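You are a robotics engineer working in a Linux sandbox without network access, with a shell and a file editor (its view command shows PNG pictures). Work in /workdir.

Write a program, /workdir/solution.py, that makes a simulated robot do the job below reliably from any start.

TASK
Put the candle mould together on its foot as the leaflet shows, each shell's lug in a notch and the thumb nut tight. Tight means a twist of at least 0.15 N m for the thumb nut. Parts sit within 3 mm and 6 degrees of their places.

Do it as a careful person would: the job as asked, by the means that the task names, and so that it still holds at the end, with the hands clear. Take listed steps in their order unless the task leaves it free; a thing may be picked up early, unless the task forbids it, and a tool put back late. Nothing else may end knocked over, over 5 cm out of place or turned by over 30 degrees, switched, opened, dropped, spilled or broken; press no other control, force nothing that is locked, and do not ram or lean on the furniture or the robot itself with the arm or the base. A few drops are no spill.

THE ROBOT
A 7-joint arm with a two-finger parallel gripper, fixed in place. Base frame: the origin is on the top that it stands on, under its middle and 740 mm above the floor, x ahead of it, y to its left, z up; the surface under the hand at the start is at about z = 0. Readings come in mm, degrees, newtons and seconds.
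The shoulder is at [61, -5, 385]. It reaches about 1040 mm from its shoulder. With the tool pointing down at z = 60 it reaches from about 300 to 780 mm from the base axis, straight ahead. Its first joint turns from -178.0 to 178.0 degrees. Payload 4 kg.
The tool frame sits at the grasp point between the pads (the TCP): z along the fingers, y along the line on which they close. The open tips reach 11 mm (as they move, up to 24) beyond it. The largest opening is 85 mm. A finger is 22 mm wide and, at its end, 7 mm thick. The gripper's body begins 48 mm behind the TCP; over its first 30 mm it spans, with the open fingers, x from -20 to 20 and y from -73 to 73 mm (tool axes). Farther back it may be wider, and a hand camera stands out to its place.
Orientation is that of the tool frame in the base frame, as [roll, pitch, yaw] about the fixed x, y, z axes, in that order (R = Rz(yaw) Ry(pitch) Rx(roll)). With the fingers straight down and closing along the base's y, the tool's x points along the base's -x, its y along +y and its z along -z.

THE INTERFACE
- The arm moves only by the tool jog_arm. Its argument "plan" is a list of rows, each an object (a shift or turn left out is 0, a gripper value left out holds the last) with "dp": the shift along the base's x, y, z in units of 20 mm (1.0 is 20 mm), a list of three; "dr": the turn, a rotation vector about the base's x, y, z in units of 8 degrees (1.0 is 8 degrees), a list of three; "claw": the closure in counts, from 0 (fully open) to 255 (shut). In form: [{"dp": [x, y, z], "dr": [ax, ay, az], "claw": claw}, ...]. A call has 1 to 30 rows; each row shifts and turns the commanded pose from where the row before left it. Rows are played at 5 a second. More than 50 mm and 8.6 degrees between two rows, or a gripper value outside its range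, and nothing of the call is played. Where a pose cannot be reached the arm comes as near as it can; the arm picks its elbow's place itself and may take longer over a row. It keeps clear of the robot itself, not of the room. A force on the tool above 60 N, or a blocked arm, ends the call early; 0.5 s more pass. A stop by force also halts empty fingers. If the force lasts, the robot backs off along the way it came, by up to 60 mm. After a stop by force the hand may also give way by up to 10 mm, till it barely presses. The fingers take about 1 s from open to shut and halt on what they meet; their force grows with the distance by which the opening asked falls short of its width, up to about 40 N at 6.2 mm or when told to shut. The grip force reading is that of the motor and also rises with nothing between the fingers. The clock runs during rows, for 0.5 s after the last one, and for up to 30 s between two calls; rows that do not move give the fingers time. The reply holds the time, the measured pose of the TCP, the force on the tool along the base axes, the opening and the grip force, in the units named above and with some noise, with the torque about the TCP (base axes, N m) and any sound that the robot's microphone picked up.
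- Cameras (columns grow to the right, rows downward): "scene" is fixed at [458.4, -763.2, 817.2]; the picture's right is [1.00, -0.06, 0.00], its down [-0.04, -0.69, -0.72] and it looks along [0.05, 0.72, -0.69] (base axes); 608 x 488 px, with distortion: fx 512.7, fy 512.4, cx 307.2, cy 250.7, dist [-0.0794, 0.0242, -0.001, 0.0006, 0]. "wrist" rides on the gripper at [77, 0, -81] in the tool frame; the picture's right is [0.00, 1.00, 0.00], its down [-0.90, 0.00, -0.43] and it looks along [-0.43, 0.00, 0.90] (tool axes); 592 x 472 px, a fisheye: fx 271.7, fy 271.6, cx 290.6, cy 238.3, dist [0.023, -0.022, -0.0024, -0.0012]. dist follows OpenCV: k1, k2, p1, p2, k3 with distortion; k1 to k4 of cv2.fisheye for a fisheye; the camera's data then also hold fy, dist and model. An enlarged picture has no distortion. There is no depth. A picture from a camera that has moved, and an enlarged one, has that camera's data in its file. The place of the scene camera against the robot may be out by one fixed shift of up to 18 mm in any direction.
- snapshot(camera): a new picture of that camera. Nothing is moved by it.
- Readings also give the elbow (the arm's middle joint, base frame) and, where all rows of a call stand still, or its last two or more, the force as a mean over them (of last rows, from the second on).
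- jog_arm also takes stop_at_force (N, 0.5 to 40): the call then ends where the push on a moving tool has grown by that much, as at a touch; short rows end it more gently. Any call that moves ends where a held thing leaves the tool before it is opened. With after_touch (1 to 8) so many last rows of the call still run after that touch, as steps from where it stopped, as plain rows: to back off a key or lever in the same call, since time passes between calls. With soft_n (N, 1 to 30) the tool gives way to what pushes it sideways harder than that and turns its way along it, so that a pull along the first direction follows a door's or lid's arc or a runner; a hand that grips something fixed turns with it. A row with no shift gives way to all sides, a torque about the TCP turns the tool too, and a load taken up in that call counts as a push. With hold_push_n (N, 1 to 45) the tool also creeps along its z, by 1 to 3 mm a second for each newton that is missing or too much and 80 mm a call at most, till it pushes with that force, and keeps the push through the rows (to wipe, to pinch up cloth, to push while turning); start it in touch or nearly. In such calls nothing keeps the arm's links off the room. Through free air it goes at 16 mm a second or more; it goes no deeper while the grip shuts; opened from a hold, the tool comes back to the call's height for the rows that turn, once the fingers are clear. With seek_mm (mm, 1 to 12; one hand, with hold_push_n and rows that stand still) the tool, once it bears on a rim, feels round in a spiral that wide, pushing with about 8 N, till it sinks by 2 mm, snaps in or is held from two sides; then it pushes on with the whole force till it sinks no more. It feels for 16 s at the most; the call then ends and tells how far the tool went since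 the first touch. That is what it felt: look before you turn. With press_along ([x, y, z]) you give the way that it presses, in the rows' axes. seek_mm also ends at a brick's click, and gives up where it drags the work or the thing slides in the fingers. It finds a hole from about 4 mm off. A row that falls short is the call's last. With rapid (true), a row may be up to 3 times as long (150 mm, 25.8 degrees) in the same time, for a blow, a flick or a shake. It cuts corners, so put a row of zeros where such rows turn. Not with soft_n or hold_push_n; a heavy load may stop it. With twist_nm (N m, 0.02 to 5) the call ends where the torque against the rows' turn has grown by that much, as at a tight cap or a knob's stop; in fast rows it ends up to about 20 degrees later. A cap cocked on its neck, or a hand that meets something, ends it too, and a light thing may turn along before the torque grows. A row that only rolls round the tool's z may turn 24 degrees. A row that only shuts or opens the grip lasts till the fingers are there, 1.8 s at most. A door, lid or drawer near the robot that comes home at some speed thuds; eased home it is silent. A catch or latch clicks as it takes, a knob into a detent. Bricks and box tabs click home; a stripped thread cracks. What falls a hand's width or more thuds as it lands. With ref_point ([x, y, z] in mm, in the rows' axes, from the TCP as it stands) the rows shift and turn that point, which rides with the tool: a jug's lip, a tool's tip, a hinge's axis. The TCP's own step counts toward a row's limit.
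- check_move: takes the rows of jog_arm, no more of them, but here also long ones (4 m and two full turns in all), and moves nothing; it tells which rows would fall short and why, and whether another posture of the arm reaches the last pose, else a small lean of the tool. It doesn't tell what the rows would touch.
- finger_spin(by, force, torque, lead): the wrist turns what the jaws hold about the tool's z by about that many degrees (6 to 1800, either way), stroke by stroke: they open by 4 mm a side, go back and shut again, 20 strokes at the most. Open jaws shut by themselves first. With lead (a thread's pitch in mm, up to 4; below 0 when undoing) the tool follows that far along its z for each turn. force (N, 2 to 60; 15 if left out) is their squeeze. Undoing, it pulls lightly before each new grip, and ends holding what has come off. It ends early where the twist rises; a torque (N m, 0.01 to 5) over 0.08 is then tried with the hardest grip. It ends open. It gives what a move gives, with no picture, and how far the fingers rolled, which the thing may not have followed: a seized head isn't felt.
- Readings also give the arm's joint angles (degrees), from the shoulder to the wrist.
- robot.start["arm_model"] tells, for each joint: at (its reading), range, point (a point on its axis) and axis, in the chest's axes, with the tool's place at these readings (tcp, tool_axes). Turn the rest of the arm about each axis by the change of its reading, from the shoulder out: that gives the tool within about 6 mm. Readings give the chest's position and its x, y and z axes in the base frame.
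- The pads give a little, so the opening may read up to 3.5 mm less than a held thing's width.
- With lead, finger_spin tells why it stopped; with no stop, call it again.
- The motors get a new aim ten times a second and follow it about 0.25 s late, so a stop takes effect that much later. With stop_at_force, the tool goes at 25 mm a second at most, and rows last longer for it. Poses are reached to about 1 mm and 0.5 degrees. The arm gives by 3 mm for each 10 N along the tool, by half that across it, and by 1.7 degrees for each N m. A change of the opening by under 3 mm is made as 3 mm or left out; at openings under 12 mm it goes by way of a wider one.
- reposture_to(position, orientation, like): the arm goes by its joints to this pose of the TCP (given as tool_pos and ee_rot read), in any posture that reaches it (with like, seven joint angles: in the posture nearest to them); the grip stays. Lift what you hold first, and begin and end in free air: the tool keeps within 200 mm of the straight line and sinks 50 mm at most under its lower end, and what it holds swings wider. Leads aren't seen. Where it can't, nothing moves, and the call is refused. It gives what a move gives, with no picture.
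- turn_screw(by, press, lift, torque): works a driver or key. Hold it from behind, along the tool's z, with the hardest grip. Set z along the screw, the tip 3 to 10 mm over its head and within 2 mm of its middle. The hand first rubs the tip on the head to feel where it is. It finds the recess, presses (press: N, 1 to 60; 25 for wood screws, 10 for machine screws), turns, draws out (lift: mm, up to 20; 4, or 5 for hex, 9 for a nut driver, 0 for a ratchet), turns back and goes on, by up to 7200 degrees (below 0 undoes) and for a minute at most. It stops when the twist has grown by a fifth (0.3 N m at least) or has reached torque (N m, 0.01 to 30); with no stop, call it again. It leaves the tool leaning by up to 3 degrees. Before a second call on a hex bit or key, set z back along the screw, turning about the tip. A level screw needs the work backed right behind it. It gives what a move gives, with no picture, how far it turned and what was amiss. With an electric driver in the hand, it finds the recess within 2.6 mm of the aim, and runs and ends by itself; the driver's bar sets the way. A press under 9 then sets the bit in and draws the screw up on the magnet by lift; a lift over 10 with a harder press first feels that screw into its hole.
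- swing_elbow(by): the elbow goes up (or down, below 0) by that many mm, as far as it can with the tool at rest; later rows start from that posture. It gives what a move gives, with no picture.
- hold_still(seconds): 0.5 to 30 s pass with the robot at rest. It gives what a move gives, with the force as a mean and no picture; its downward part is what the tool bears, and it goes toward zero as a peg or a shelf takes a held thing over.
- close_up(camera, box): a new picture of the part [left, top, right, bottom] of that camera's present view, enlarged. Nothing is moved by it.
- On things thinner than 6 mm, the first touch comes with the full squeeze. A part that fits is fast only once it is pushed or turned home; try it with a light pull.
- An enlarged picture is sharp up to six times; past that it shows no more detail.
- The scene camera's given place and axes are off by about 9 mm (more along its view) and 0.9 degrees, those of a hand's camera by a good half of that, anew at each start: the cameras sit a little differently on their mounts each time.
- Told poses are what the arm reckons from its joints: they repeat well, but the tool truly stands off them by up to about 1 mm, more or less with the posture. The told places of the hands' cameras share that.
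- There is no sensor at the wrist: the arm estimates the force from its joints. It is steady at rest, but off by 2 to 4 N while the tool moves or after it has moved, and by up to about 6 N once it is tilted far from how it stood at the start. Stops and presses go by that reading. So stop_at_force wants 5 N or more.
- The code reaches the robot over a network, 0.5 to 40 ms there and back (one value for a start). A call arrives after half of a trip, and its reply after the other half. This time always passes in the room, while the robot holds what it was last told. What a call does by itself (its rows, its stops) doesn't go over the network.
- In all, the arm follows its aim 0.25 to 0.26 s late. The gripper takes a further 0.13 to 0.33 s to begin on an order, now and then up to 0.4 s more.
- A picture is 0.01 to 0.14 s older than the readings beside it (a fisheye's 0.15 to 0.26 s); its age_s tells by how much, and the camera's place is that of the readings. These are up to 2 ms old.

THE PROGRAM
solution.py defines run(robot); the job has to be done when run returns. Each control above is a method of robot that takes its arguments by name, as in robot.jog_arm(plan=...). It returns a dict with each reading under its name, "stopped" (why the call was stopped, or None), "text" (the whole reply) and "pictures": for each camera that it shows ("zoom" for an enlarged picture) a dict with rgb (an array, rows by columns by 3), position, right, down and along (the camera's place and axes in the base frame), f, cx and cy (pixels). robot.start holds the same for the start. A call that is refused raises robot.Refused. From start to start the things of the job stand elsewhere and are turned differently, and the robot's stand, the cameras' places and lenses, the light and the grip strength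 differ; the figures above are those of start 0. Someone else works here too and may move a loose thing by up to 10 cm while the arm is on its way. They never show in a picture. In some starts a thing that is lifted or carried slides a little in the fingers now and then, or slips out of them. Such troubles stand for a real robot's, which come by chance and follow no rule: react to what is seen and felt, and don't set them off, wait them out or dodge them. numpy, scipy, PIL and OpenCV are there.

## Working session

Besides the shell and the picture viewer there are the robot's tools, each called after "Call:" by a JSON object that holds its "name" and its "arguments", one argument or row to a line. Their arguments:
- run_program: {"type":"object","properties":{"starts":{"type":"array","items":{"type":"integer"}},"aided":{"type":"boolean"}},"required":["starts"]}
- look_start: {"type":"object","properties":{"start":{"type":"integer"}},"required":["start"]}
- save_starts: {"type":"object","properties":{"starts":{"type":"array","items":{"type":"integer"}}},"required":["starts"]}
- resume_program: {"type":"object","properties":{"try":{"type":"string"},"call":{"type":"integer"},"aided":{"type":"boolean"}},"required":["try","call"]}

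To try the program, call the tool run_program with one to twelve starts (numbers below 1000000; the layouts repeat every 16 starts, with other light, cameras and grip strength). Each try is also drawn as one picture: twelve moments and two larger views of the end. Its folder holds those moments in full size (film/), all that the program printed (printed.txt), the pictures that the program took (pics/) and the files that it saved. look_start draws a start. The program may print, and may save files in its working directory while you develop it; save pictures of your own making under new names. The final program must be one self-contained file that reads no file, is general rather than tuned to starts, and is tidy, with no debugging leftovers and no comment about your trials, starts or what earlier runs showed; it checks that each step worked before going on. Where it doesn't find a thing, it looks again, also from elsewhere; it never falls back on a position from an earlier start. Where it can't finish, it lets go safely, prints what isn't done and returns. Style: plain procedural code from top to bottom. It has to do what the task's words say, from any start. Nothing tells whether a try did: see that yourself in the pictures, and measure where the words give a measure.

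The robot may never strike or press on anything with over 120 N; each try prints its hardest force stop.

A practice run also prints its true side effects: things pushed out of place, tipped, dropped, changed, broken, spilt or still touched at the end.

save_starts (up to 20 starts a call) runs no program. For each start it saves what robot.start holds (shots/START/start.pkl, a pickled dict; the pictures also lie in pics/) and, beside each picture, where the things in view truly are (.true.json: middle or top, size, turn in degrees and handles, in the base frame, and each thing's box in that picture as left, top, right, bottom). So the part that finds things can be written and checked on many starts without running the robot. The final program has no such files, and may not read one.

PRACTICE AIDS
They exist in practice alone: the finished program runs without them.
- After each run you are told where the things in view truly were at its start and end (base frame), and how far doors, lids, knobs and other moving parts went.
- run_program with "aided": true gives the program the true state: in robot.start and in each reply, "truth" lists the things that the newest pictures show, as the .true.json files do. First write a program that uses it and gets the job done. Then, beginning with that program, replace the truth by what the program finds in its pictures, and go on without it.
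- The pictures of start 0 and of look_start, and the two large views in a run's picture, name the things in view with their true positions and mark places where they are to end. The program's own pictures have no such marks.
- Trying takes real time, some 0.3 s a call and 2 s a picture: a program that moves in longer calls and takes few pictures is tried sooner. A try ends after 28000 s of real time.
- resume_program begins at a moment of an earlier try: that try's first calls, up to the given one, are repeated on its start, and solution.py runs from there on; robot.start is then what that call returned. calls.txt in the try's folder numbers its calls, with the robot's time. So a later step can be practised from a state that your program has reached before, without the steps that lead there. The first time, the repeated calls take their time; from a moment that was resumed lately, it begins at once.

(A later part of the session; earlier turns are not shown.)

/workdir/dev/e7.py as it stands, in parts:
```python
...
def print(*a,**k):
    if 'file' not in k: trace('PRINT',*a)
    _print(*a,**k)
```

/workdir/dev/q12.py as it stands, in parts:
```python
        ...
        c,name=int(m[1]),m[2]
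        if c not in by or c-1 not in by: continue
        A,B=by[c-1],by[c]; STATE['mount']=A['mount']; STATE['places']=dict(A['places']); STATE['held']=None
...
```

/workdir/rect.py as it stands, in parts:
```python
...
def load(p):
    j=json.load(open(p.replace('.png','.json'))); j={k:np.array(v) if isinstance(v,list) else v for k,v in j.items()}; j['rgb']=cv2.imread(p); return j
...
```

```bash
cd /workdir && sed -i "s/        if c not in by or c-1 not in by: continue/        if c not in by or c-1 not in by or name not in PARTS: continue/" dev/q12.py && python3 dev/q12.py /tmp/q12a.pkl runs/036_* 2>&1 | tail -5; cat > dev/q12s.py <<'E'
import pickle,numpy as np
np.set_printoptions(suppress=True,precision=2,linewidth=170)
R=pickle.load(open('/tmp/q12a.pkl','rb'))+pickle.load(open('/tmp/q12b.pkl','rb')); print(len(R))
print('foot scores',np.percentile([r[3] for r in R],[0,5,50]),np.percentile([r[4] for r in R],[0,5,50]))
print('not seated:',[(r[0],r[1],r[2],np.round(r[6],1)) for r in R if r[6][0]<0.45])
R=[r for r in R if r[6][0]>=0.45]
for n in dict.fromkeys(r[2] for r in R):
    print(n)
    for k,t in ((5,'refit '),(6,'across'),(7,'none  ')):
        A=np.array([r[k] for r in R if r[2]==n])
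        print('  ',t,len(A),'sc min %.2f'%A[:,0].min(),'lat max %.1f'%A[:,1].max(),'z %.1f..%.1f'%(A[:,2].min(),A[:,2].max()),'| depth %.1f..%.1f'%(A[:,3].min(),A[:,3].max()),'side %.1f'%A[:,4].max(),'z %.1f..%.1f sd %.2f'%(A[:,5].min(),A[:,5].max(),A[:,5].std()),'slant %d..%d'%(A[:,6].min(),A[:,6].max()))
E
python3 dev/q12s.py
```

```text
193
foot scores [0.34 0.42 0.54] [0.31 0.36 0.49]
not seated: [('036_start194', 255, 'second shell', array([ 0.2,  3.1, 10.8, -0.3,  0.6, 10.7, 49.7])), ('036_start194', 260, 'second shell', array([ 0.2,  2.8,  4.8, -0.8,  1.8,  5.6, 49.4]))]
plug
   refit  24 sc min 0.66 lat max 0.9 z -0.4..2.3 | depth -1.0..2.1 side 0.5 z -0.6..1.6 sd 0.60 slant 29..30
   across 24 sc min 0.66 lat max 1.0 z -0.2..2.0 | depth -1.4..2.1 side 0.5 z -0.4..1.7 sd 0.64 slant 29..30
   none   24 sc min 0.68 lat max 2.3 z -1.4..3.5 | depth -2.6..3.3 side 1.9 z -3.3..5.8 sd 1.83 slant 29..30
first shell
   refit  24 sc min 0.56 lat max 2.0 z -0.8..1.5 | depth -2.0..2.1 side 1.5 z -0.5..1.5 sd 0.49 slant 49..62
   across 24 sc min 0.56 lat max 1.4 z -0.1..1.6 | depth -1.9..2.0 side 1.4 z -0.5..1.4 sd 0.48 slant 49..62
   none   24 sc min 0.57 lat max 2.4 z -2.4..1.2 | depth -1.8..2.6 side 1.5 z -2.9..1.8 sd 0.99 slant 49..62
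second shell
   refit  27 sc min 0.45 lat max 5.1 z 0.1..2.2 | depth -0.3..5.4 side 1.2 z -0.5..1.5 sd 0.48 slant 49..62
   across 27 sc min 0.46 lat max 4.7 z -0.2..1.7 | depth -0.7..4.2 side 1.1 z -0.5..1.5 sd 0.47 slant 49..62
   none   27 sc min 0.46 lat max 4.7 z -1.6..2.9 | depth -1.7..4.2 side 1.5 z -3.1..2.8 sd 1.19 slant 49..62
blue band
   refit  23 sc min 0.82 lat max 2.2 z -0.6..1.6 | depth -2.4..1.6 side 1.5 z -0.4..2.0 sd 0.48 slant 49..62
   across 23 sc min 0.82 lat max 2.0 z -0.9..1.7 | depth -1.9..1.4 side 1.7 z -0.5..1.9 sd 0.54 slant 49..62
   none   23 sc min 0.83 lat max 2.8 z -1.3..3.2 | depth -2.4..1.3 side 2.7 z -1.8..3.2 sd 1.36 slant 49..62
yellow band
   refit  23 sc min 0.85 lat max 1.8 z -0.5..1.4 | depth -1.6..2.3 side 1.1 z -0.3..1.1 sd 0.38 slant 49..50
   across 23 sc min 0.85 lat max 1.3 z -0.9..0.9 | depth -1.6..0.7 side 1.1 z -0.3..0.9 sd 0.39 slant 49..50
   none   23 sc min 0.85 lat max 2.0 z -1.3..0.6 | depth -1.3..1.1 side 2.0 z -1.9..0.8 sd 0.67 slant 49..50
collar
   refit  23 sc min 0.76 lat max 1.3 z -0.4..2.7 | depth -1.7..1.2 side 0.9 z -0.2..1.9 sd 0.53 slant 49..50
   across 23 sc min 0.76 lat max 1.3 z -0.8..0.9 | depth -1.7..0.2 side 0.8 z -0.7..1.2 sd 0.50 slant 49..50
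   none   23 sc min 0.76 lat max 1.2 z -0.9..1.1 | depth -1.5..0.7 side 1.0 z -1.1..1.6 sd 0.67 slant 49..50
wick bar
   refit  23 sc min 0.79 lat max 1.6 z -0.9..2.0 | depth -1.5..2.1 side 0.9 z -1.4..2.1 sd 0.75 slant 49..50
   across 23 sc min 0.79 lat max 1.7 z -1.2..2.0 | depth -1.7..2.3 side 0.9 z -2.4..1.9 sd 0.88 slant 49..50
   none   23 sc min 0.79 lat max 2.9 z -1.4..1.6 | depth -1.4..2.3 side 2.8 z -1.5..1.6 sd 0.65 slant 49..50
thumb nut
   refit  24 sc min 0.72 lat max 1.4 z -0.6..3.1 | depth -0.1..1.7 side 1.0 z -0.9..2.6 sd 0.92 slant 49..50
   across 24 sc min 0.72 lat max 1.1 z -1.3..3.1 | depth -0.3..1.2 side 0.7 z -1.7..2.3 sd 0.81 slant 49..50
   none   24 sc min 0.72 lat max 1.0 z -1.0..3.9 | depth -0.4..0.8 side 0.8 z -1.3..3.4 sd 0.98 slant 49..50
```

```bash
cd /workdir && grep -n "CHECK\|trace('foot'\|trace(\"foot\"" src/*.py dev/hooks.py; sed -n '/^def measure_foot/,/^def foot_in_view/p' src/i_see.py; sed -n '/^def look_at_seat/,/^def assemble/p' src/m_work.py; cat final.py
```

```text
src/i_see.py:31:    trace("foot", [f[1] for f in fits], pose[:3, 3] - foot[:3, 3], heading(pose[:3, 0]), "tip", carry(pose, [0, 0, ROD_TIP]))
src/m_work.py:373:        trace("CHECK", name, score, (inverse(seat) @ pose)[:3, 3], "lean", lean(pose), "yaw", heading((inverse(seat) @ pose)[:3, 0]))
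src/m_work.py:382:        trace("CHECK wide", name, score, (inverse(seat) @ pose)[:3, 3], "lean", lean(pose))
def measure_foot(views):
    """Refits the foot, with all that is on it, if the views show it near its noted pose; gives how well they do."""
    shape, foot = SHAPES["foot"], STATE["places"]["foot"]
    blockers, slack = blockers_for("foot", foot[:3, 3]), (3, 3, 1, 0.15, 0.15, 1)
    fits = [refine(shape, foot, views, slack, 1.5, blockers)]
    if fits[0][1] < 0.4:
        starts = [foot @ rot_z(turn) for turn in (0, -5, 5)]
        fits.append(best_fit(shape, starts, views, slack[:5] + (3,), 14, blockers, 0.25))
    pose, score = best_of(fits)
    trace("foot", [f[1] for f in fits], pose[:3, 3] - foot[:3, 3], heading(pose[:3, 0]), "tip", carry(pose, [0, 0, ROD_TIP]))
    if score < 0.28:
        return 0.0
    move_foot(pose)
    return score


def foot_in_view(view, reach):
def look_at_seat(name, on_foot):
    """Looks from the side at the foot and a part meant to sit so on it; gives the part's pose, or None."""
    shape, whole, views, wide = SHAPES[name], [], [], []
    seat = STATE["places"]["foot"] @ on_foot
    point = carry(seat, shape["middle"])
    rises = range(0, 30 if "shell" in name else int(ROD_TIP - PARTS[name]["seat"]), 7)
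    sides = heading(seat[:3, 0]) + np.arange(-60, 61, 20) if "shell" in name else np.arange(0, 360, 20)
    for _ in range(2):
        if (go_to_look(point, (210, 260), (30, 40) if name == "plug" else (50, 62), sides, 15.0, views)
                or go_to_look(point, (280, 340), (25, 35, 45), sides, 12.0, views)):
            whole += zoom_on_foot()
            measure_foot(whole)
            seat = STATE["places"]["foot"] @ on_foot
            views += zoom_on(np.vstack([corners(name, seat), corners(name, shift(z=15) @ seat)]), 14)
        blockers = [(SHAPES[other], STATE["places"][other]) for other in ["foot"] + STATE["fitted"]]
        pose, score = best_of(refine(shape, shift(z=rise) @ seat, views, (1, 1, 3, 2, 2, 3), 2.0, blockers, finest=0.3)
                              for rise in (0, 3, 6, 10, 15))
        trace("CHECK", name, score, (inverse(seat) @ pose)[:3, 3], "lean", lean(pose), "yaw", heading((inverse(seat) @ pose)[:3, 0]))
        if score > 0.45 and sits_right(name, seat, pose):
            return pose
        wide += zoom_on(np.vstack([corners(name, seat), corners(name, shift(z=rises[-1]) @ seat)]), 20)
    if score < 0.5:
        starts = [shift(z=rise) @ seat @ turn
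                  for rise in rises for turn in (np.eye(4), rot_x(15), rot_x(-15), rot_y(15), rot_y(-15))]
        starts += [seat @ rot_z(turn) for turn in range(-84, 90, 8) if name == "wick bar"]
        pose, score = best_of([(pose, score), best_fit(shape, starts, wide, (3, 3, 4, 8, 8, 8), 6, blockers)])
        trace("CHECK wide", name, score, (inverse(seat) @ pose)[:3, 3], "lean", lean(pose))
    return pose if score > 0.42 else None


def sits_right(name, seat, pose):
    error = inverse(seat) @ pose
    turned = abs(heading(error[:3, 0])) if "shell" in name or name == "wick bar" else 0
    return np.hypot(*error[:2, 3]) < 3.5 and abs(error[2, 3]) < 2.8 and lean(error) < 4 and turned < 4


def check_seat(name, last):
    """Tells whether a part that has left the fingers over the foot sits right; notes where it is."""
    on_foot = inverse(STATE["places"]["foot"]) @ nearest_seat(name, last) @ shift(z=NUT_TRAVEL * (name == "thumb nut"))
    pose = look_at_seat(name, on_foot)
    seat = STATE["places"]["foot"] @ on_foot
    if pose is None:
        forget(name, last)
    elif sits_right(name, seat, pose):
        STATE["places"][name] = seat
        STATE["fitted"].append(name)
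    else:
        STATE["places"][name] = pose
    return name in STATE["fitted"]


def assemble(name):
"""Builds the tidy program from src/ without the tracing lines."""
import glob, re, sys, ast
text = ""
for f in sorted(glob.glob('/workdir/src/[a-z]_*.py')):
    text += open(f).read().strip("\n") + "\n\n\n"
lines = [l for l in text.split("\n") if not re.match(r'\s*(trace\(|plan and trace\(|keep_view\(|STATE\["tag"\] =)', l)]
text = re.sub(r"\n{4,}", "\n\n\n", "\n".join(lines)).rstrip("\n") + "\n"
ast.parse(text)
assert "trace" not in text and '"tag"' not in text and "keep_view" not in text
open(sys.argv[1] if len(sys.argv) > 1 else '/workdir/solution.py', 'w').write(text)
print(len(text.split("\n")), "lines; over 120:", sum(len(l) > 120 for l in text.split("\n")))
```

```bash
cd /workdir && wc -l src/* && grep -n "def sits_right\|def look_at_seat\|def check_seat\|def measure_foot\|def move_foot\|def from_rod\|def find_foot_again\|def zoom_on_foot" src/*
```

```text
    87 src/a_geom.py
   130 src/b_shapes.py
    58 src/c_parts.py
   157 src/d_fit.py
    87 src/e_arm.py
   124 src/f_space.py
   278 src/g_motion.py
   451 src/h_plan.py
   104 src/i_see.py
   194 src/j_map.py
   173 src/k_find.py
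   554 src/m_work.py
  2397 total
src/h_plan.py:154:def from_rod(pose):
src/h_plan.py:393:def move_foot(pose):
src/i_see.py:17:def zoom_on_foot(margin=8.0):
src/i_see.py:22:def measure_foot(views):
src/k_find.py:128:def find_foot_again():
src/m_work.py:356:def look_at_seat(name, on_foot):
src/m_work.py:386:def sits_right(name, seat, pose):
src/m_work.py:392:def check_seat(name, last):
```

```bash
cd /workdir && cat src/m_work.py
```

```text
# ---------------------------------------------------------------- taking and holding

def forget(name, pose):
    """Notes that a part is no longer where it was thought to be."""
    STATE["places"].pop(name, None)
    STATE["lost"][name] = pose
    STATE["held"] = None


def hand_for(part):
    """The hand's pose that puts the held part in that pose."""
    return part @ inverse(STATE["held"][1])


def held_pose():
    return hand_pose() @ STATE["held"][1]


def still_held():
    """Whether the part is still between the fingers; if it has gone, the hand opens and gets clear."""
    if STATE["held"] and STATE["reading"].get("stopped"):
        call("hold_still", seconds=1.0)
    if STATE["held"] and (opening() < STATE["grasp"]["shut"] + 2.5 or STATE["reading"]["grasp_force"] < 5):
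        print(f"The {STATE['held'][0]} has left the fingers.")
        trace("LOST", opening(), STATE["reading"]["grasp_force"], held_pose()[:3, 3])
        forget(STATE["held"][0], held_pose())
        set_opening(STATE["grasp"]["open"])
        get_clear()
    return STATE["held"] is not None


def look_in_hand():
    """Measures anew how the held part sits in the fingers; tells whether it could be made out."""
    if not still_held():
        return False
    name, place = STATE["held"]
    shape = SHAPES[name]
    squash = np.diag([1, min((opening() + 0.6) / PARTS[name]["width"], 1) if name == "plug" else 1, 1, 1])
    views = zoom_on(corners(name, held_pose()), 8)
    for view in views:
        view["blockers"].pop()
    hand = hand_pose()
    axes, slack, blockers = hand[:3, :3], (3, 0.7, 3, 0.7, 4, 2), blockers_for(name, hand[:3, 3])
    pose, score = refine(shape, hand @ place @ squash, views, slack, 2.0, blockers, axes, 0.2)
    if score < 0.55:
        swung = [hand @ shift(z=12) @ rot_y(angle) @ shift(z=-12) @ place @ squash for angle in range(-40, 41, 10)]
        starts = [fit for start in swung for fit in best_shifts(shape, start, views, 14, axes=axes[:, ::2], count=2)]
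        starts.sort(key=lambda fit: -fit[1])
        fits = [refine(shape, start, views, slack, 2.0, blockers, axes, 0.2) for start, _ in starts[:5]]
        trace("  wide", score, [f[1] for f in fits])
        pose, score = best_of([(pose, score)] + [(other, share - 0.05) for other, share in fits])
    change = inverse(hand) @ pose @ inverse(squash)
    trace("in hand", name, score, carry(change, shape["middle"]) - carry(place, shape["middle"]), turn_between(place, change), "w", opening(), STATE["reading"]["grasp_force"])
    if score > 0.3:
        STATE["held"] = name, change
    return score > 0.3


def check_place(name, views):
    """Refits a part near its noted pose; tells whether the newest view shows it there."""
    shape, pose = SHAPES[name], STATE["places"][name]
    blockers = blockers_for(name, pose[:3, 3])
    sway = 0.1 if lean(pose) < 2 else 2.0
    fits = [refine(shape, pose, views, (2, 2, 1, sway, sway, 3), 1.5, blockers)]
    if fits[0][1] < 0.5:
        fits.append(best_fit(shape, [pose], views, (2, 2, 1, sway, sway, 3), 8, blockers, 0.25))
    pose = best_of(fits)[0]
    score = refine(shape, pose, views[-1:], (0.3, 0.3, 0.3, 0.1, 0.1, 0.3), 0.5, blockers)[1]
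    trace("part", name, [f[1] for f in fits], score, pose[:3, 3] - STATE["places"][name][:3, 3], pose[:3, 3], heading(pose[:3, 0]))
    if score > 0.3:
        STATE["places"][name] = pose
    return score > 0.3


def withdraw(hand, stops):
    """Takes the hand out along the stops of a way, from as high as it stands."""
    for stop in stops:
        for _ in range(2):
            if hand[2, 3] + stop[2] < hand_pose()[2, 3] + 2 or move_to(shift(*stop) @ hand, 80):
                break
            still_held()


def feel_to(target, speed, force=9.0):
    """A guarded move that gives up at a lasting touch; gives how far short of the target it ends."""
    for _ in range(4):
        start = hand_pose()[:3, 3]
        if move_to(target, speed, stop_at_force=force) or np.linalg.norm(hand_pose()[:3, 3] - start) < 2.0:
            break
        if STATE["held"] and not still_held():
            break
    trace("  feel", hand_pose()[:3, 3] - target[:3, 3], STATE["reading"]["wrist_force"], STATE["reading"].get("stopped"))
    return float(np.linalg.norm(hand_pose()[:3, 3] - target[:3, 3]))


def feel_in(hand, stops, speed, force=9.0):
    """A guarded move back along the stops of a way to its start; gives how far short of that it ends."""
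    if not stops[2, :2].any() or feel_to(shift(*stops[1]) @ hand, speed, force) < 3:
        feel_to(hand, speed, force)
    return float(np.linalg.norm(hand_pose()[:3, 3] - hand[:3, 3]))


def push_down(target, most):
    """Pushes down to a pose in short steps, with that force at the most; gives how far short of it the hand ends."""
    rest = call("hold_still", seconds=0.6)["wrist_force"][2]
    start, asked = hand_pose()[:3, 3], np.zeros(3)
    for _ in range(45):
        short, force = hand_pose()[2, 3] - target[2, 3], STATE["reading"]["wrist_force"][2] - rest
        trace("    push", short, force, opening())
        if short < 0.3 or force > most:
            break
        step = shift(z=short - min(1.5, short + 0.3)) @ target
        asked += step[:3, 3] - hand_pose()[:3, 3]
        if not move_to(step):
            return short
    move_to(shift(*hand_pose()[:3, 3] - start - asked) @ hand_pose(), 20)
    return short


def grip(name, plan):
    """Closes the fingers on a part after a last look at it; tells whether it is between them."""
    grasp, way = plan["grasp"], plan["pick"]
    STATE["places"][name], STATE["grasp"] = way["part"], grasp
    set_opening(grasp["open"])
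    if not travel(way["joints"], obstacles()):
        return False
    views, there = [], True
    for stop in way["stops"][:1:-1]:
        there = there and move_to(shift(*stop) @ STATE["places"][name] @ grasp["tool"], 70)
        views += zoom_on(corners(name, STATE["places"][name]), 10) if there else []
        there = there and check_place(name, views)
    hand = STATE["places"][name] @ grasp["tool"]
    if there and move_to(shift(*way["stops"][2]) @ hand, 25) and feel_in(hand, way["stops"], 20) < 3:
        place = inverse(hand_pose()) @ STATE["places"][name]
        set_opening(grasp["shut"])
        trace("gripped", opening(), STATE["reading"]["grasp_force"], STATE["reading"]["wrist_force"])
        if grasp["shut"] + 3.5 < opening() < grasp["width"] + 2.5:
            STATE["held"] = name, place
            return True
        set_opening(grasp["open"])
    print(f"The {name} is not where it was seen.")
    withdraw(hand, way["stops"][1:])
    get_clear()
    forget(name, STATE["places"][name])
    return False


def release(pose):
    """Opens the fingers on the held part and notes that it lies in that pose."""
    set_opening(STATE["grasp"]["open"])
    STATE["places"][STATE["held"][0]], STATE["held"] = pose, None


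def as_held():
    """The grasp as the part now sits in the fingers, with some slack for the errors of measuring that."""
    return dict(STATE["grasp"], tool=inverse(STATE["held"][1]), slack=1.2)


def nearest_ways(ways):
    """The three ways that are best for the held part from where the arm stands."""
    if not ways:
        return []
    ends = np.array([way["joints"] for way in ways])
    cost = distance(joints_now(), ends) + carrying_cost(joints_now(), ends) + [way["cost"] for way in ways]
    return [ways[k] for k in np.argsort(cost)[:3]]


def set_down(way):
    """Carries the held part along a way to the table and lets it go there."""
    name = STATE["held"][0]
    if travel(way["joints"], obstacles()):
        look_in_hand()
        hand = hand_for(way["part"]) if still_held() else None
        if hand is not None and move_to(shift(*way["stops"][2]) @ hand, 70):
            feel_in(hand, way["stops"], 15, 6.0)
            if still_held():
                release(way["part"])
                withdraw(hand, way["stops"][1:])
                forget(name, way["part"])


def lay_down(planned=None):
    """Lays the held part on a free spot of the table, upright if the grasp allows it."""
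    if planned and still_held():
        set_down(planned)
    if still_held():
        name = STATE["held"][0]
        choices = (picking_ways(name, laying_poses(name, rest), as_held()) for rest in PARTS[name]["rests"])
        for way in nearest_ways(next(filter(None, choices), [])):
            if still_held():
                set_down(way)


def drag_out(name):
    """Draws a part that cannot be gripped where it lies into the open, with the shut finger tips pressed on it."""
    pose = STATE["places"][name]
    plan = None if from_rod(pose) < 40 else plan_for_drag(name)
    trace("DRAG", plan and (plan[0][:3, 3], plan[0][:3, 2], plan[3]))
    if plan:
        hand, stops, joints, way = plan
        set_opening(0)
        if travel(joints, obstacles()) and move_to(shift(*stops[2]) @ hand, 50):
            feel_to(shift(z=-3) @ hand, 15, 6.0)
            start = hand_pose()
            call("jog_arm", plan=rows_to(shift(*way) @ start, 20), hold_push_n=8, press_along=[0, 0, -1])
            moved = shift(*(hand_pose() - start)[:2, 3])
            trace("dragged", hand_pose()[:3, 3] - start[:3, 3], STATE["reading"]["wrist_force"])
            withdraw(moved @ hand, stops[2:])
            pose = moved @ pose
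        get_clear()
        set_opening(60)
    forget(name, pose)


def make_foot_handy(name):
    """Draws the foot by its socket to a place near by, if the work cannot be done where it stands."""
    plan = None if foot_is_handy(name) else plan_for_foot(name)
    if plan is None:
        return
    hand, stops, joints, way = plan
    trace("SLIDE FOOT", way, joints)
    before = STATE["places"]["foot"][:3, 3]
    set_opening(80)
    if travel(joints, obstacles()) and measure_foot(zoom_on_foot()):
        hand = shift(*(STATE["places"]["foot"][:3, 3] - before)[:2]) @ hand
        if move_to(shift(*stops[2]) @ hand, 50) and feel_to(hand, 20) < 3:
            set_opening(50)
            trace("socket", opening())
            if abs(opening() - 62) < 4:
                feel_to(shift(*way) @ hand, 20, 30.0)
                moved = shift(*(hand_pose() - hand)[:2, 3])
                move_foot(moved @ STATE["places"]["foot"])
                hand = moved @ hand
            set_opening(80)
        withdraw(hand, stops[2:])
    if not measure_foot(zoom_on_foot()):
        find_foot_again()


# ---------------------------------------------------------------- fitting

def line_up(way):
    """Holds the part over its seat after looking at the foot and into the hand; gives the seat, or None."""
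    on_foot = inverse(STATE["places"]["foot"]) @ way["part"]
    if not (travel(way["joints"], obstacles()) and still_held()):
        return None
    views = zoom_on_foot()
    move_to(shift(*way["stops"][-2] - way["stops"][-1]) @ hand_pose(), 100)
    if not still_held():
        return None
    if not measure_foot(views + zoom_on_foot()):
        print("The foot is not where it was seen.")
        find_foot_again()
        return None
    seat = STATE["places"]["foot"] @ on_foot
    move_to(hand_for(shift(*way["stops"][2]) @ seat), 80)
    return seat if look_in_hand() else None


def path_down(name):
    """Legs from over the rod down to a part's seat: shift along its x, height over the seat, and speed."""
    entry = PARTS[name]["entry"] - PARTS[name]["seat"]
    if "shell" in name:
        return [(4, entry, 25), (1.5, entry - 3, 20), (0.3, 23, 15), (0.1, 0, 10)]
    end = {"plug": 18.0, "thumb nut": 6.0}.get(name, 0.0)
    middle = [(0, entry - 15, 10), (0, end + 16, 25)] if entry - end > 35 else []
    return [(0, entry, 25), (0, entry - 3, 20)] + middle + [(0, end, 4 if name == "thumb nut" else 10)]


def lower(name, seat, error):
    """Lowers the held part to its seat, off by a small error; tells whether it got there.

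    The second shell is let go early, at the socket's mouth, where the pads come down on the first one.
    """
    legs = path_down(name)
    for k, (out, height, speed) in enumerate(legs):
        target = hand_for(seat @ shift(out + error[0], error[1], height))
        short = feel_to(target, speed, 6.0 if name == "thumb nut" else 9.0)
        if not still_held() or short > (4.0 if k + 1 < len(legs) else 22.5 if name == "second shell" else 2.5):
            return False
        if k == 0 and height + PARTS[name]["seat"] < ROD_TIP and not look_in_hand():
            return False
        if k == 1:
            settle_at(target, 20)
    return True


def press_plug(seat, tilt):
    """Pushes the held plug into the socket, and then home with the finger tips on either side of the rod."""
    push_down(hand_for(seat @ shift(z=7.5)), 38.0)
    release(seat)
    home = seat @ grasp_pose(SHAPES["plug"]["high"][2] + pad_drop(tilt), tilt, 18)
    move_to(shift(z=20) @ home, 40)
    set_opening(16)
    for _ in range(3):
        feel_to(shift(z=2) @ home, 10)
        short = push_down(shift(z=-3) @ home, 48.0) - 3
        trace("pressed", short)
        move_to(shift(z=20) @ home, 40)
        if short < 2.0:
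            break
    set_opening(40)


def put_in(name, plan):
    """Brings the held part to its seat and lets it go there; it stays in the fingers if it does not go in."""
    for error in (0, 0), (0, 0), (0, 0), (0.7, 0), (-0.7, 0), (0, 0.7), (0, -0.7):
        if not look_in_hand():
            return
        slide = inverse(plan["grasp"]["tool"]) @ as_held()["tool"]
        ways = nearest_ways(fitting_ways(name, as_held()))
        if not ways and np.linalg.norm(slide[:3, 3]) < 3 and lean(slide) < 5 and from_rod(plan["drop"]["part"]) < 5:
            ways = [plan["drop"]]
        if not ways:
            return
        seat = line_up(ways[0])
        if seat is None:
            continue
        hand = hand_for(seat)
        if lower(name, seat, error):
            if name == "plug":
                press_plug(seat, plan["grasp"]["tilt"])
            else:
                release(seat)
            withdraw(hand, ways[0]["stops"][1:3] * [0, 0, 1])
            return
        withdraw(hand, ways[0]["stops"][1:3])


def nearest_seat(name, pose):
    """The part's seat that takes the least turning from that pose."""
    if "shell" in name or name == "wick bar":
        return min(seat_poses(name), key=lambda seat: np.linalg.norm(turn_between(seat, pose)))
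    return shift(*seat_poses(name)[0, :3, 3]) @ rot_z(heading(pose[:3, 0]))


def nearly_home(name):
    error = inverse(nearest_seat(name, STATE["places"][name])) @ STATE["places"][name]
    return np.hypot(*error[:2, 3]) < 6 and error[2, 3] < 13 and lean(error) < 15


def ease_home(name, plan):
    """Guides a part that has been gripped nearly in its seat the rest of the way."""
    seat = nearest_seat(name, held_pose())
    if name == "plug":
        press_plug(seat, plan["grasp"]["tilt"])
    else:
        feel_to(hand_for(seat @ shift(z=path_down(name)[-1][1])), 8, 12.0)
        if still_held():
            release(seat)
    get_clear()


def look_at_seat(name, on_foot):
    """Looks from the side at the foot and a part meant to sit so on it; gives the part's pose, or None."""
    shape, whole, views, wide = SHAPES[name], [], [], []
    seat = STATE["places"]["foot"] @ on_foot
    point = carry(seat, shape["middle"])
    rises = range(0, 30 if "shell" in name else int(ROD_TIP - PARTS[name]["seat"]), 7)
    sides = heading(seat[:3, 0]) + np.arange(-60, 61, 20) if "shell" in name else np.arange(0, 360, 20)
    for _ in range(2):
        if (go_to_look(point, (210, 260), (30, 40) if name == "plug" else (50, 62), sides, 15.0, views)
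                or go_to_look(point, (280, 340), (25, 35, 45), sides, 12.0, views)):
            whole += zoom_on_foot()
            measure_foot(whole)
            seat = STATE["places"]["foot"] @ on_foot
            views += zoom_on(np.vstack([corners(name, seat), corners(name, shift(z=15) @ seat)]), 14)
        blockers = [(SHAPES[other], STATE["places"][other]) for other in ["foot"] + STATE["fitted"]]
        pose, score = best_of(refine(shape, shift(z=rise) @ seat, views, (1, 1, 3, 2, 2, 3), 2.0, blockers, finest=0.3)
                              for rise in (0, 3, 6, 10, 15))
        trace("CHECK", name, score, (inverse(seat) @ pose)[:3, 3], "lean", lean(pose), "yaw", heading((inverse(seat) @ pose)[:3, 0]))
        if score > 0.45 and sits_right(name, seat, pose):
            return pose
        wide += zoom_on(np.vstack([corners(name, seat), corners(name, shift(z=rises[-1]) @ seat)]), 20)
    if score < 0.5:
        starts = [shift(z=rise) @ seat @ turn
                  for rise in rises for turn in (np.eye(4), rot_x(15), rot_x(-15), rot_y(15), rot_y(-15))]
        starts += [seat @ rot_z(turn) for turn in range(-84, 90, 8) if name == "wick bar"]
        pose, score = best_of([(pose, score), best_fit(shape, starts, wide, (3, 3, 4, 8, 8, 8), 6, blockers)])
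        trace("CHECK wide", name, score, (inverse(seat) @ pose)[:3, 3], "lean", lean(pose))
    return pose if score > 0.42 else None


def sits_right(name, seat, pose):
    error = inverse(seat) @ pose
    turned = abs(heading(error[:3, 0])) if "shell" in name or name == "wick bar" else 0
    return np.hypot(*error[:2, 3]) < 3.5 and abs(error[2, 3]) < 2.8 and lean(error) < 4 and turned < 4


def check_seat(name, last):
    """Tells whether a part that has left the fingers over the foot sits right; notes where it is."""
    on_foot = inverse(STATE["places"]["foot"]) @ nearest_seat(name, last) @ shift(z=NUT_TRAVEL * (name == "thumb nut"))
    pose = look_at_seat(name, on_foot)
    seat = STATE["places"]["foot"] @ on_foot
    if pose is None:
        forget(name, last)
    elif sits_right(name, seat, pose):
        STATE["places"][name] = seat
        STATE["fitted"].append(name)
    else:
        STATE["places"][name] = pose
    return name in STATE["fitted"]


def assemble(name):
    """Takes a part to its seat, by way of the table where one grasp does not do; tells whether it sits there."""
    STATE["barred"] = []
    for _ in range(14):
        if still_held() or not find_missing(name):
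            return False
        make_foot_handy(name)
        if name == "first shell" and "second shell" in STATE["places"] and not nearly_home(name):
            order_shells()
        STATE["tag"] = name
        moved, plan = plan_for(name)
        plan and trace("plan", moved, plan["rest"], plan["cost"], plan["grasp"]["tilt"], plan["grasp"]["width"], STATE["cramped"], plan["pick"]["joints"], plan["drop"]["joints"])
        if plan is None:
            drag_out(name)
        gripped = plan is not None and grip(moved, plan)
        STATE["cramped"] = False
        if not gripped:
            continue
        if moved == name and nearly_home(name):
            ease_home(name, plan)
        else:
            withdraw(hand_pose(), plan["pick"]["stops"][1:])
            if plan["rest"] is None:
                put_in(name, plan)
            lay_down(None if plan["rest"] is None else plan["drop"])
        last = STATE["places"].get(name, STATE["lost"].get(name))
        STATE["tag"] = "check " + name
        if not still_held() and moved == name and from_rod(last) < 50 and check_seat(name, last):
            return True
    return False


# ---------------------------------------------------------------- tightening the nut

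def over_nut():
    """Brings the open fingers round the nut, with the wrist free to turn; tells whether that worked."""
    name = "thumb nut"
    grasp = grasps(name)[0]
    set_opening(grasp["open"])
    ways = picking_ways(name, twins(name, shift(z=1.5) @ STATE["places"][name]), grasp)
    ways.sort(key=lambda way: way["cost"] + abs(way["joints"][6]) / 60 + distance(way["joints"], joints_now()) / 2)
    for way in ways[:3]:
        if travel(way["joints"], obstacles()):
            move_to(shift(z=25) @ way["part"] @ grasp["tool"], 60)
            nut = shift(z=-1.5) @ way["part"]
            pose, score = refine(SHAPES[name], nut, zoom_on(corners(name, nut), 10), (2, 2, 0.1, 0.1, 0.1, 0.1), 1.5,
                                 blockers_for(name, nut[:3, 3]))
            trace("nut from above", score, pose[:3, 3] - nut[:3, 3], joints_now())
            return score > 0.3 and feel_to(shift(*(pose - nut)[:2, 3] / 2) @ way["part"] @ grasp["tool"], 15) < 1.5
    return False


def spin_nut(by, torque):
    """Turns the nut; gives how far the fingers rolled and whether the twist rose to that torque."""
    reply = call("finger_spin", by=by, force=15, torque=torque, lead=np.copysign(PITCH, by))
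    trace([l for l in reply.get("text", "").split("\n") if l.split(":")[0] in ("tool_pos", "ee_rot", "mean force", "joint angles", "fingers rolled", "strokes", "sound")])
    return abs(reply.get("fingers rolled", 0.0)), "torque asked" in (reply["stopped"] or "")


def run_down():
    """Screws the nut on until it stands fast against a new try, then nips it up; tells whether it stood fast."""
    total = 0.0
    for _ in range(12):
        rolled, held_back = spin_nut(1800, 0.2)
        total += rolled
        if held_back and rolled < 25:
            spin_nut(30, 0.3)
            return True
        if total > 3600:
            break
    return False


def gap_under_nut():
    """Looks from the side at the nut and the wick bar; gives the gap between them, or None if they are not seen."""
    places, views = STATE["places"], []
    marks = np.vstack([corners(name, places[name]) for name in ("wick bar", "thumb nut")])
    sides = heading(places["wick bar"][:3, 0]) + np.r_[40:141:20, 220:321:20]
    for _ in range(2):
        if go_to_look(marks.mean(0), (200, 250, 300), (55, 65, 75), sides, 15.0, views):
            views += zoom_on(marks, 8)
        blockers = blockers_for("wick bar", places["foot"][:3, 3])
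        bar, bar_score = refine(SHAPES["wick bar"], places["wick bar"], views, (2, 2, 2, 1, 1, 6), 2.5,
                                blockers, finest=0.3)
        blockers = blockers_for("thumb nut", places["foot"][:3, 3])
        nut, score = best_of(refine(SHAPES["thumb nut"], bar @ shift(z=9 + rise), views, (0.3, 0.3, 3, 1, 1, 1), 1.5,
                                    blockers, finest=0.3) for rise in (0, 2.5, 5, 7.5))
        gap = (inverse(bar) @ nut)[2, 3] - 9
        trace("GAP", bar_score, score, gap, (inverse(places["wick bar"]) @ bar)[:3, 3], heading((inverse(places["wick bar"]) @ bar)[:3, 0]))
        if min(bar_score, score) > 0.42:
            places["thumb nut"] = places["wick bar"] @ shift(z=9 + gap)
            return gap
    return None


def tighten():
    """Screws the nut down on the wick bar; tells whether it is tight there."""
    name, fast = "thumb nut", False
    for _ in range(4):
        if over_nut():
            if fast:
                spin_nut(-180, 0.5)
            fast = run_down()
        set_opening(50)
        get_clear()
        gap = gap_under_nut()
        if gap is None and find_foot_again():
            gap = gap_under_nut()
        if gap is None and not fast:
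            STATE["fitted"].remove(name)
            forget(name, STATE["places"][name])
            if not assemble(name):
                return False
        elif fast and (gap is None or gap < 1.5):
            return gap is not None
    return False


# ---------------------------------------------------------------- the job

def let_go():
    """Leaves whatever is still held on the table and takes the hand clear."""
    lay_down()
    if still_held():
        feel_to(shift(z=-held_pose()[2, 3]) @ hand_pose(), 25, 6.0)
        if still_held():
            release(held_pose())
    get_clear()


def run(robot):
    STATE.clear()
    STATE.update(robot=robot, reading=robot.start, lens=robot.start["pictures"]["wrist"], mount=MOUNT,
                 bias=np.zeros(6), balance=np.ones(3), slopes=[], level=0.0, top=None, inland=None, clutter=[],
                 places={}, lost={}, absent=set(), fitted=[], barred=[], held=None, grasp=None, cramped=False)
    read_arm(robot.start)
    if not learn_scene():
        print("Not done: the mould's foot was not found, so nothing is fitted.")
        return
    tight = all(assemble(name) for name in PARTS) and tighten()
    let_go()
    for name in PARTS:
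        if name not in STATE["fitted"]:
            print(f"Not done: the {name} is not fitted.")
    if tight:
        print("The mould is together and its nut is tight.")
    else:
        print("Not done: the thumb nut is not known to be tight.")
```

```bash
cd /workdir && cat src/i_see.py && sed -n 150,160p src/h_plan.py && sed -n 388,402p src/h_plan.py && sed -n 120,173p src/k_find.py && cat dev/q12.py | head -80 && cat dev/ed.py build.sh
```

```text
# ---------------------------------------------------------------- measuring

def blockers_for(name, here):
    """The other parts near a place, which may hide some of the named one there."""
    held = STATE["held"][0] if STATE["held"] else None
    return [(SHAPES[other], pose) for other, pose in STATE["places"].items()
            if other not in (name, held) and other in SHAPES and np.linalg.norm(pose[:3, 3] - here) < 220]


def corners(name, pose):
    low, high = SHAPES[name]["low"], SHAPES[name]["high"]
    return carry(pose, np.stack(np.meshgrid(*zip(low, high)), -1).reshape(-1, 3))


def zoom_on_foot(margin=8.0):
    marks = [[0, 0, ROD_TIP], [45, 0, 13], [-45, 0, 13], [0, 45, 13], [0, -45, 13]]
    return zoom_on(carry(STATE["places"]["foot"], marks), margin)


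def measure_foot(views):
    """Refits the foot, with all that is on it, if the views show it near its noted pose; gives how well they do."""
    shape, foot = SHAPES["foot"], STATE["places"]["foot"]
    blockers, slack = blockers_for("foot", foot[:3, 3]), (3, 3, 1, 0.15, 0.15, 1)
    fits = [refine(shape, foot, views, slack, 1.5, blockers)]
    if fits[0][1] < 0.4:
        starts = [foot @ rot_z(turn) for turn in (0, -5, 5)]
        fits.append(best_fit(shape, starts, views, slack[:5] + (3,), 14, blockers, 0.25))
    pose, score = best_of(fits)
    trace("foot", [f[1] for f in fits], pose[:3, 3] - foot[:3, 3], heading(pose[:3, 0]), "tip", carry(pose, [0, 0, ROD_TIP]))
    if score < 0.28:
        return 0.0
    move_foot(pose)
    return score


def foot_in_view(view, reach):
    """The foot's pose as this one view alone tells it, and how well it fits."""
    camera = camera_of(view)
    way = unit(carry(STATE["places"]["foot"], [0, 0, 40]) - camera[:3, 3])
    across = unit(np.cross(way, camera[:3, 1]))
    starts = best_shifts(SHAPES["foot"], STATE["places"]["foot"], [view], reach,
                         axes=np.c_[across, np.cross(way, across)], count=3)
    slack = 15, 15, 15, 0.7, 0.7, 3
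    return best_of(refine(SHAPES["foot"], start, [view], slack, 3.0, finest=0.35) for start, _ in starts)


def align_mount(sights):
    """Sets the camera's mount and the foot's pose so that all sights of the foot agree."""
    marks = np.array([[0, 0, ROD_TIP], [0, 0, 90], [40, 0, 22], [-40, 0, 22], [0, 40, 22], [0, -40, 22]])
    foot = STATE["places"]["foot"]

    def unpack(x):
        return MOUNT @ shift(*x[:3]) @ spin(x[3:6]), foot @ shift(*x[6:9]) @ rot_z(x[9])

    def misses(x):
        mount, pose = unpack(x)
        rays = [unit(carry(inverse(view["hand"] @ mount) @ pose, marks)) - unit(carry(seen, marks))
                for view, seen in sights]
        return np.r_[np.ravel(rays) / 0.002, x[:3] / 6, x[3:6] / 0.6, (pose[2, 3] - 0.3) / 0.4]

    STATE["mount"], STATE["places"]["foot"] = unpack(least_squares(misses, np.zeros(10), loss="soft_l1").x)


def polish_mount(views):
    """Refines the camera's mount and the foot's pose together on the views' edges; gives the share met."""
    shape = SHAPES["foot"]
    for width in (1.0, 0.6, 0.4, 0.25):
        foot = STATE["places"]["foot"]
        match = gather(shape, foot, views, 2.5 * width, ())
        jacobian = np.c_[match["by_pose"], match["by_mount"]]
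        step = solve_step(match, jacobian, (3, 3, 0.01, 0.01, 0.01, 2, 2, 2, 2, 0.3, 0.3, 0.3), [width] * 6)
        STATE["places"]["foot"] = nudged(foot, step[:6], carry(foot, shape["middle"]))
        STATE["mount"] = STATE["mount"] @ shift(*step[6:9]) @ spin(step[9:])
    return float(agreement(match, jacobian @ step, 0.25)[0].mean())


def calibrate(guess):
    """Looks at the foot from several sides, and so finds it and how the camera sits on the hand."""
    STATE["places"]["foot"], sights, misses = guess, [], 0
    for span, slant, side in ((330, 15, 0), (300, 40, 90), (250, 50, 120), (240, 50, 180), (330, 45, 215),
                              (250, 46, 270), (230, 25, 340)):
        point = carry(STATE["places"]["foot"], [0, 0, 80])
        if misses > 1 or not go_to_look(point, [span], [slant], heading(point) + side + np.arange(-40, 41, 10), 20.0):
            continue
        for view in zoom_on_foot(25):
            pose, score = foot_in_view(view, 30 if len(sights) < 3 else 12)
            trace("calibration view", span, slant, side, score, pose[:3, 3])
            misses = 0 if score > 0.3 else misses + 1
            if not misses:
                sights.append((view, inverse(camera_of(view)) @ pose))
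                align_mount(sights)
    views = [view for view, _ in sights]
    if misses > 1 or len(views) < 3 or polish_mount(views) < 0.3:
        del STATE["places"]["foot"]
        STATE["mount"] = MOUNT
        return False
    foot = STATE["places"]["foot"]
    fits = [refine(SHAPES["foot"], foot @ rot_z(turn), views, (0.3, 0.3, 0.1, 0.01, 0.01, 1), 0.5) for turn in (0, 90)]
    STATE["places"]["foot"] = best_of(fits)[0]
    STATE["level"] = STATE["places"]["foot"][2, 3]
    trace("calibrated", [f[1] for f in fits], STATE["mount"][:3, 3], turn_between(MOUNT, STATE["mount"]), STATE["places"]["foot"][:3, 3], heading(STATE["places"]["foot"][:3, 0]))
    return True
        return np.array([seat @ rot_z(180 if taken else 0)])
    return twins(name, seat)


def from_rod(pose):
    """How far a pose lies beside the foot's rod."""
    return float(np.linalg.norm(pose[:2, 3] - STATE["places"]["foot"][:2, 3]))


def lifting_stops(hand, sideways=False, part=None):
    """Shifts that lead from a grasp out into free air: upwards, first sideways, or to take a part off the rod."""
            best = np.argmin(np.where(free, cost, np.inf))
            return hands[index[best]], stops[index[best]], joints[best], way
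    return None


def move_foot(pose):
    """Notes a new pose for the foot, and so for all that is fitted on it."""
    change = pose @ inverse(STATE["places"]["foot"])
    for name in ["foot"] + STATE["fitted"]:
        STATE["places"][name] = change @ STATE["places"][name]


def foot_is_handy(name):
    """Whether the part that is due can be fitted, and the nut turned, with the foot where it stands."""
    hands = seat_poses("thumb nut") @ grasps("thumb nut")[0]["tool"]
def find_missing(needed):
    """Looks for the parts that have been lost from sight; tells whether the needed one is known then."""
    for name in PARTS:
        if name not in STATE["places"] and (name == needed or name not in STATE["absent"]) and not search(name):
            STATE["absent"].add(name)
    return needed in STATE["places"]


def find_foot_again():
    """Looks for the foot once it has been moved; tells whether it was found."""
    places = STATE["places"]
    old = places["foot"]
    get_clear()
    for attempt in range(4):
        mould = {name: places.pop(name) for name in ["foot"] + STATE["fitted"]}
        spots, views = find_large("foot", survey(attempt) if attempt else views_round(old[:3, 3]), 0.3)[:1], []
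        for spot in spots * 2:
            views += closer_view(spot[:3, 3] + [0, 0, 70], 100, views)
        places.update(mould)
        for spot in spots:
            turn = wrapped(heading(spot[:3, 0]) - heading(old[:3, 0]), 90)
            fits = []
            for angle in (turn, turn - np.copysign(90, turn)):
                move_foot(shift(*spot[:2, 3], old[2, 3]) @ rot_z(heading(old[:3, 0]) + angle))
                score = measure_foot(views)
                fits.append((places["foot"], score * (1 - abs(angle) / 1200)))
            pose, score = best_of(fits)
            move_foot(pose if score else old)
            if score:
                return True
    return False


def learn_scene():
    """Finds what is on the table; tells whether the foot is among it."""
    places, views = STATE["places"], []
    for attempt in (0, 0, 1, 2):
        STATE["tag"] = "survey"
        views = survey(attempt) + (views if attempt else [])
        balance_colours(views)
        find_leaflet(views)
        STATE["tag"] = "cal"
        if ("leaflet" in places or attempt == 2) and any(calibrate(foot) for foot in find_large("foot", views, 0.35)):
            break
    else:
        return False
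    find_leaflet(views)
    map_cloth(views)
    STATE["tag"] = "tray"
    for number, spot in enumerate(find_large("tray", views, 0.5)):
        measure_tray(f"tray {number}", spot)
    for name in sorted(PARTS, key=lambda name: ("shell" in name) + 2 * (name == "thumb nut")):
        find_part(name, views)
    return True
exec(open('/workdir/dev/load.py').read())
import re
def trace(*a): pass
fake(0); rows=[]
for d in sys.argv[2:]:
    L=load_log(d); by={e['calls']:e for e in L}
    for line in open(d+'/trace.txt'):
        m=re.match(r'\[\d+ c(\d+) cpu\d+\] CHECK ([a-z ]+) ([\d.]+)',line)
        if not m: continue
        c,name=int(m[1]),m[2]
        if c not in by or c-1 not in by or name not in PARTS: continue
        A,B=by[c-1],by[c]; STATE['mount']=A['mount']; STATE['places']=dict(A['places']); STATE['held']=None
        names=list(PARTS); STATE['fitted']=names[:names.index(name)]
        if name not in STATE['places']: continue
        a,b=logview(A),logview(B); foot=STATE['places']['foot']; P0=dict(STATE['places'])
        on=inverse(foot)@nearest_seat(name,P0[name])@shift(z=NUT_TRAVEL*(name=='thumb nut')); shape=SHAPES[name]
        def fit(view):
            seat=STATE['places']['foot']@on
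            bl=[(SHAPES[o],STATE['places'][o]) for o in ['foot']+STATE['fitted']]
            pose,sc=best_of(refine(shape,shift(z=r)@seat,[view],(1,1,3,2,2,3),2.0,bl,finest=0.3) for r in (0,3,6))
            mid=shape['middle']; e=carry(pose,mid)-carry(seat,mid); w=unit(camera_of(view)[:3,3]-carry(seat,mid))
            k=e[:2]@w[:2]/(w[:2]@w[:2]); e2=e-k*w; er=inverse(seat)@pose
            return [sc,np.hypot(*er[:2,3]),er[2,3],k,np.hypot(*e2[:2]),e2[2],np.degrees(np.arccos(w[2]))]
        r4=fit(b)
        s0=measure_foot([a]); r0=fit(b); STATE['places']=dict(P0)
        cam=camera_of(a); way=unit(carry(foot,[0,0,60])-cam[:3,3]); ac=unit(np.cross(way,[0,0,1])); ax=np.c_[ac,np.cross(way,ac),way]
        p,s1=refine(SHAPES['foot'],foot,[a],(3,3,.03,.02,.02,.02),2.0,blockers_for('foot',foot[:3,3]),ax)
        r1=fit(dict(b,hand=foot@inverse(p)@b['hand']))
        rows.append((d[-12:],c,name,s0,s1,r0,r1,r4))
pickle.dump(rows,open(sys.argv[1],'wb'))
def sub(f, a, b):
    s = open('/workdir/src/'+f).read()
    assert s.count(a) == 1, (f, a, s.count(a))
    open('/workdir/src/'+f, 'w').write(s.replace(a, b))
#!/bin/bash
# ./build.sh [dev/eN.py]
cd /workdir
if [ -n "$1" ]; then cat src/[a-z]_*.py dev/hooks.py "$@" > solution.py; else cat src/[a-z]_*.py > solution.py; fi
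python3 -m py_compile solution.py && wc -l solution.py
```

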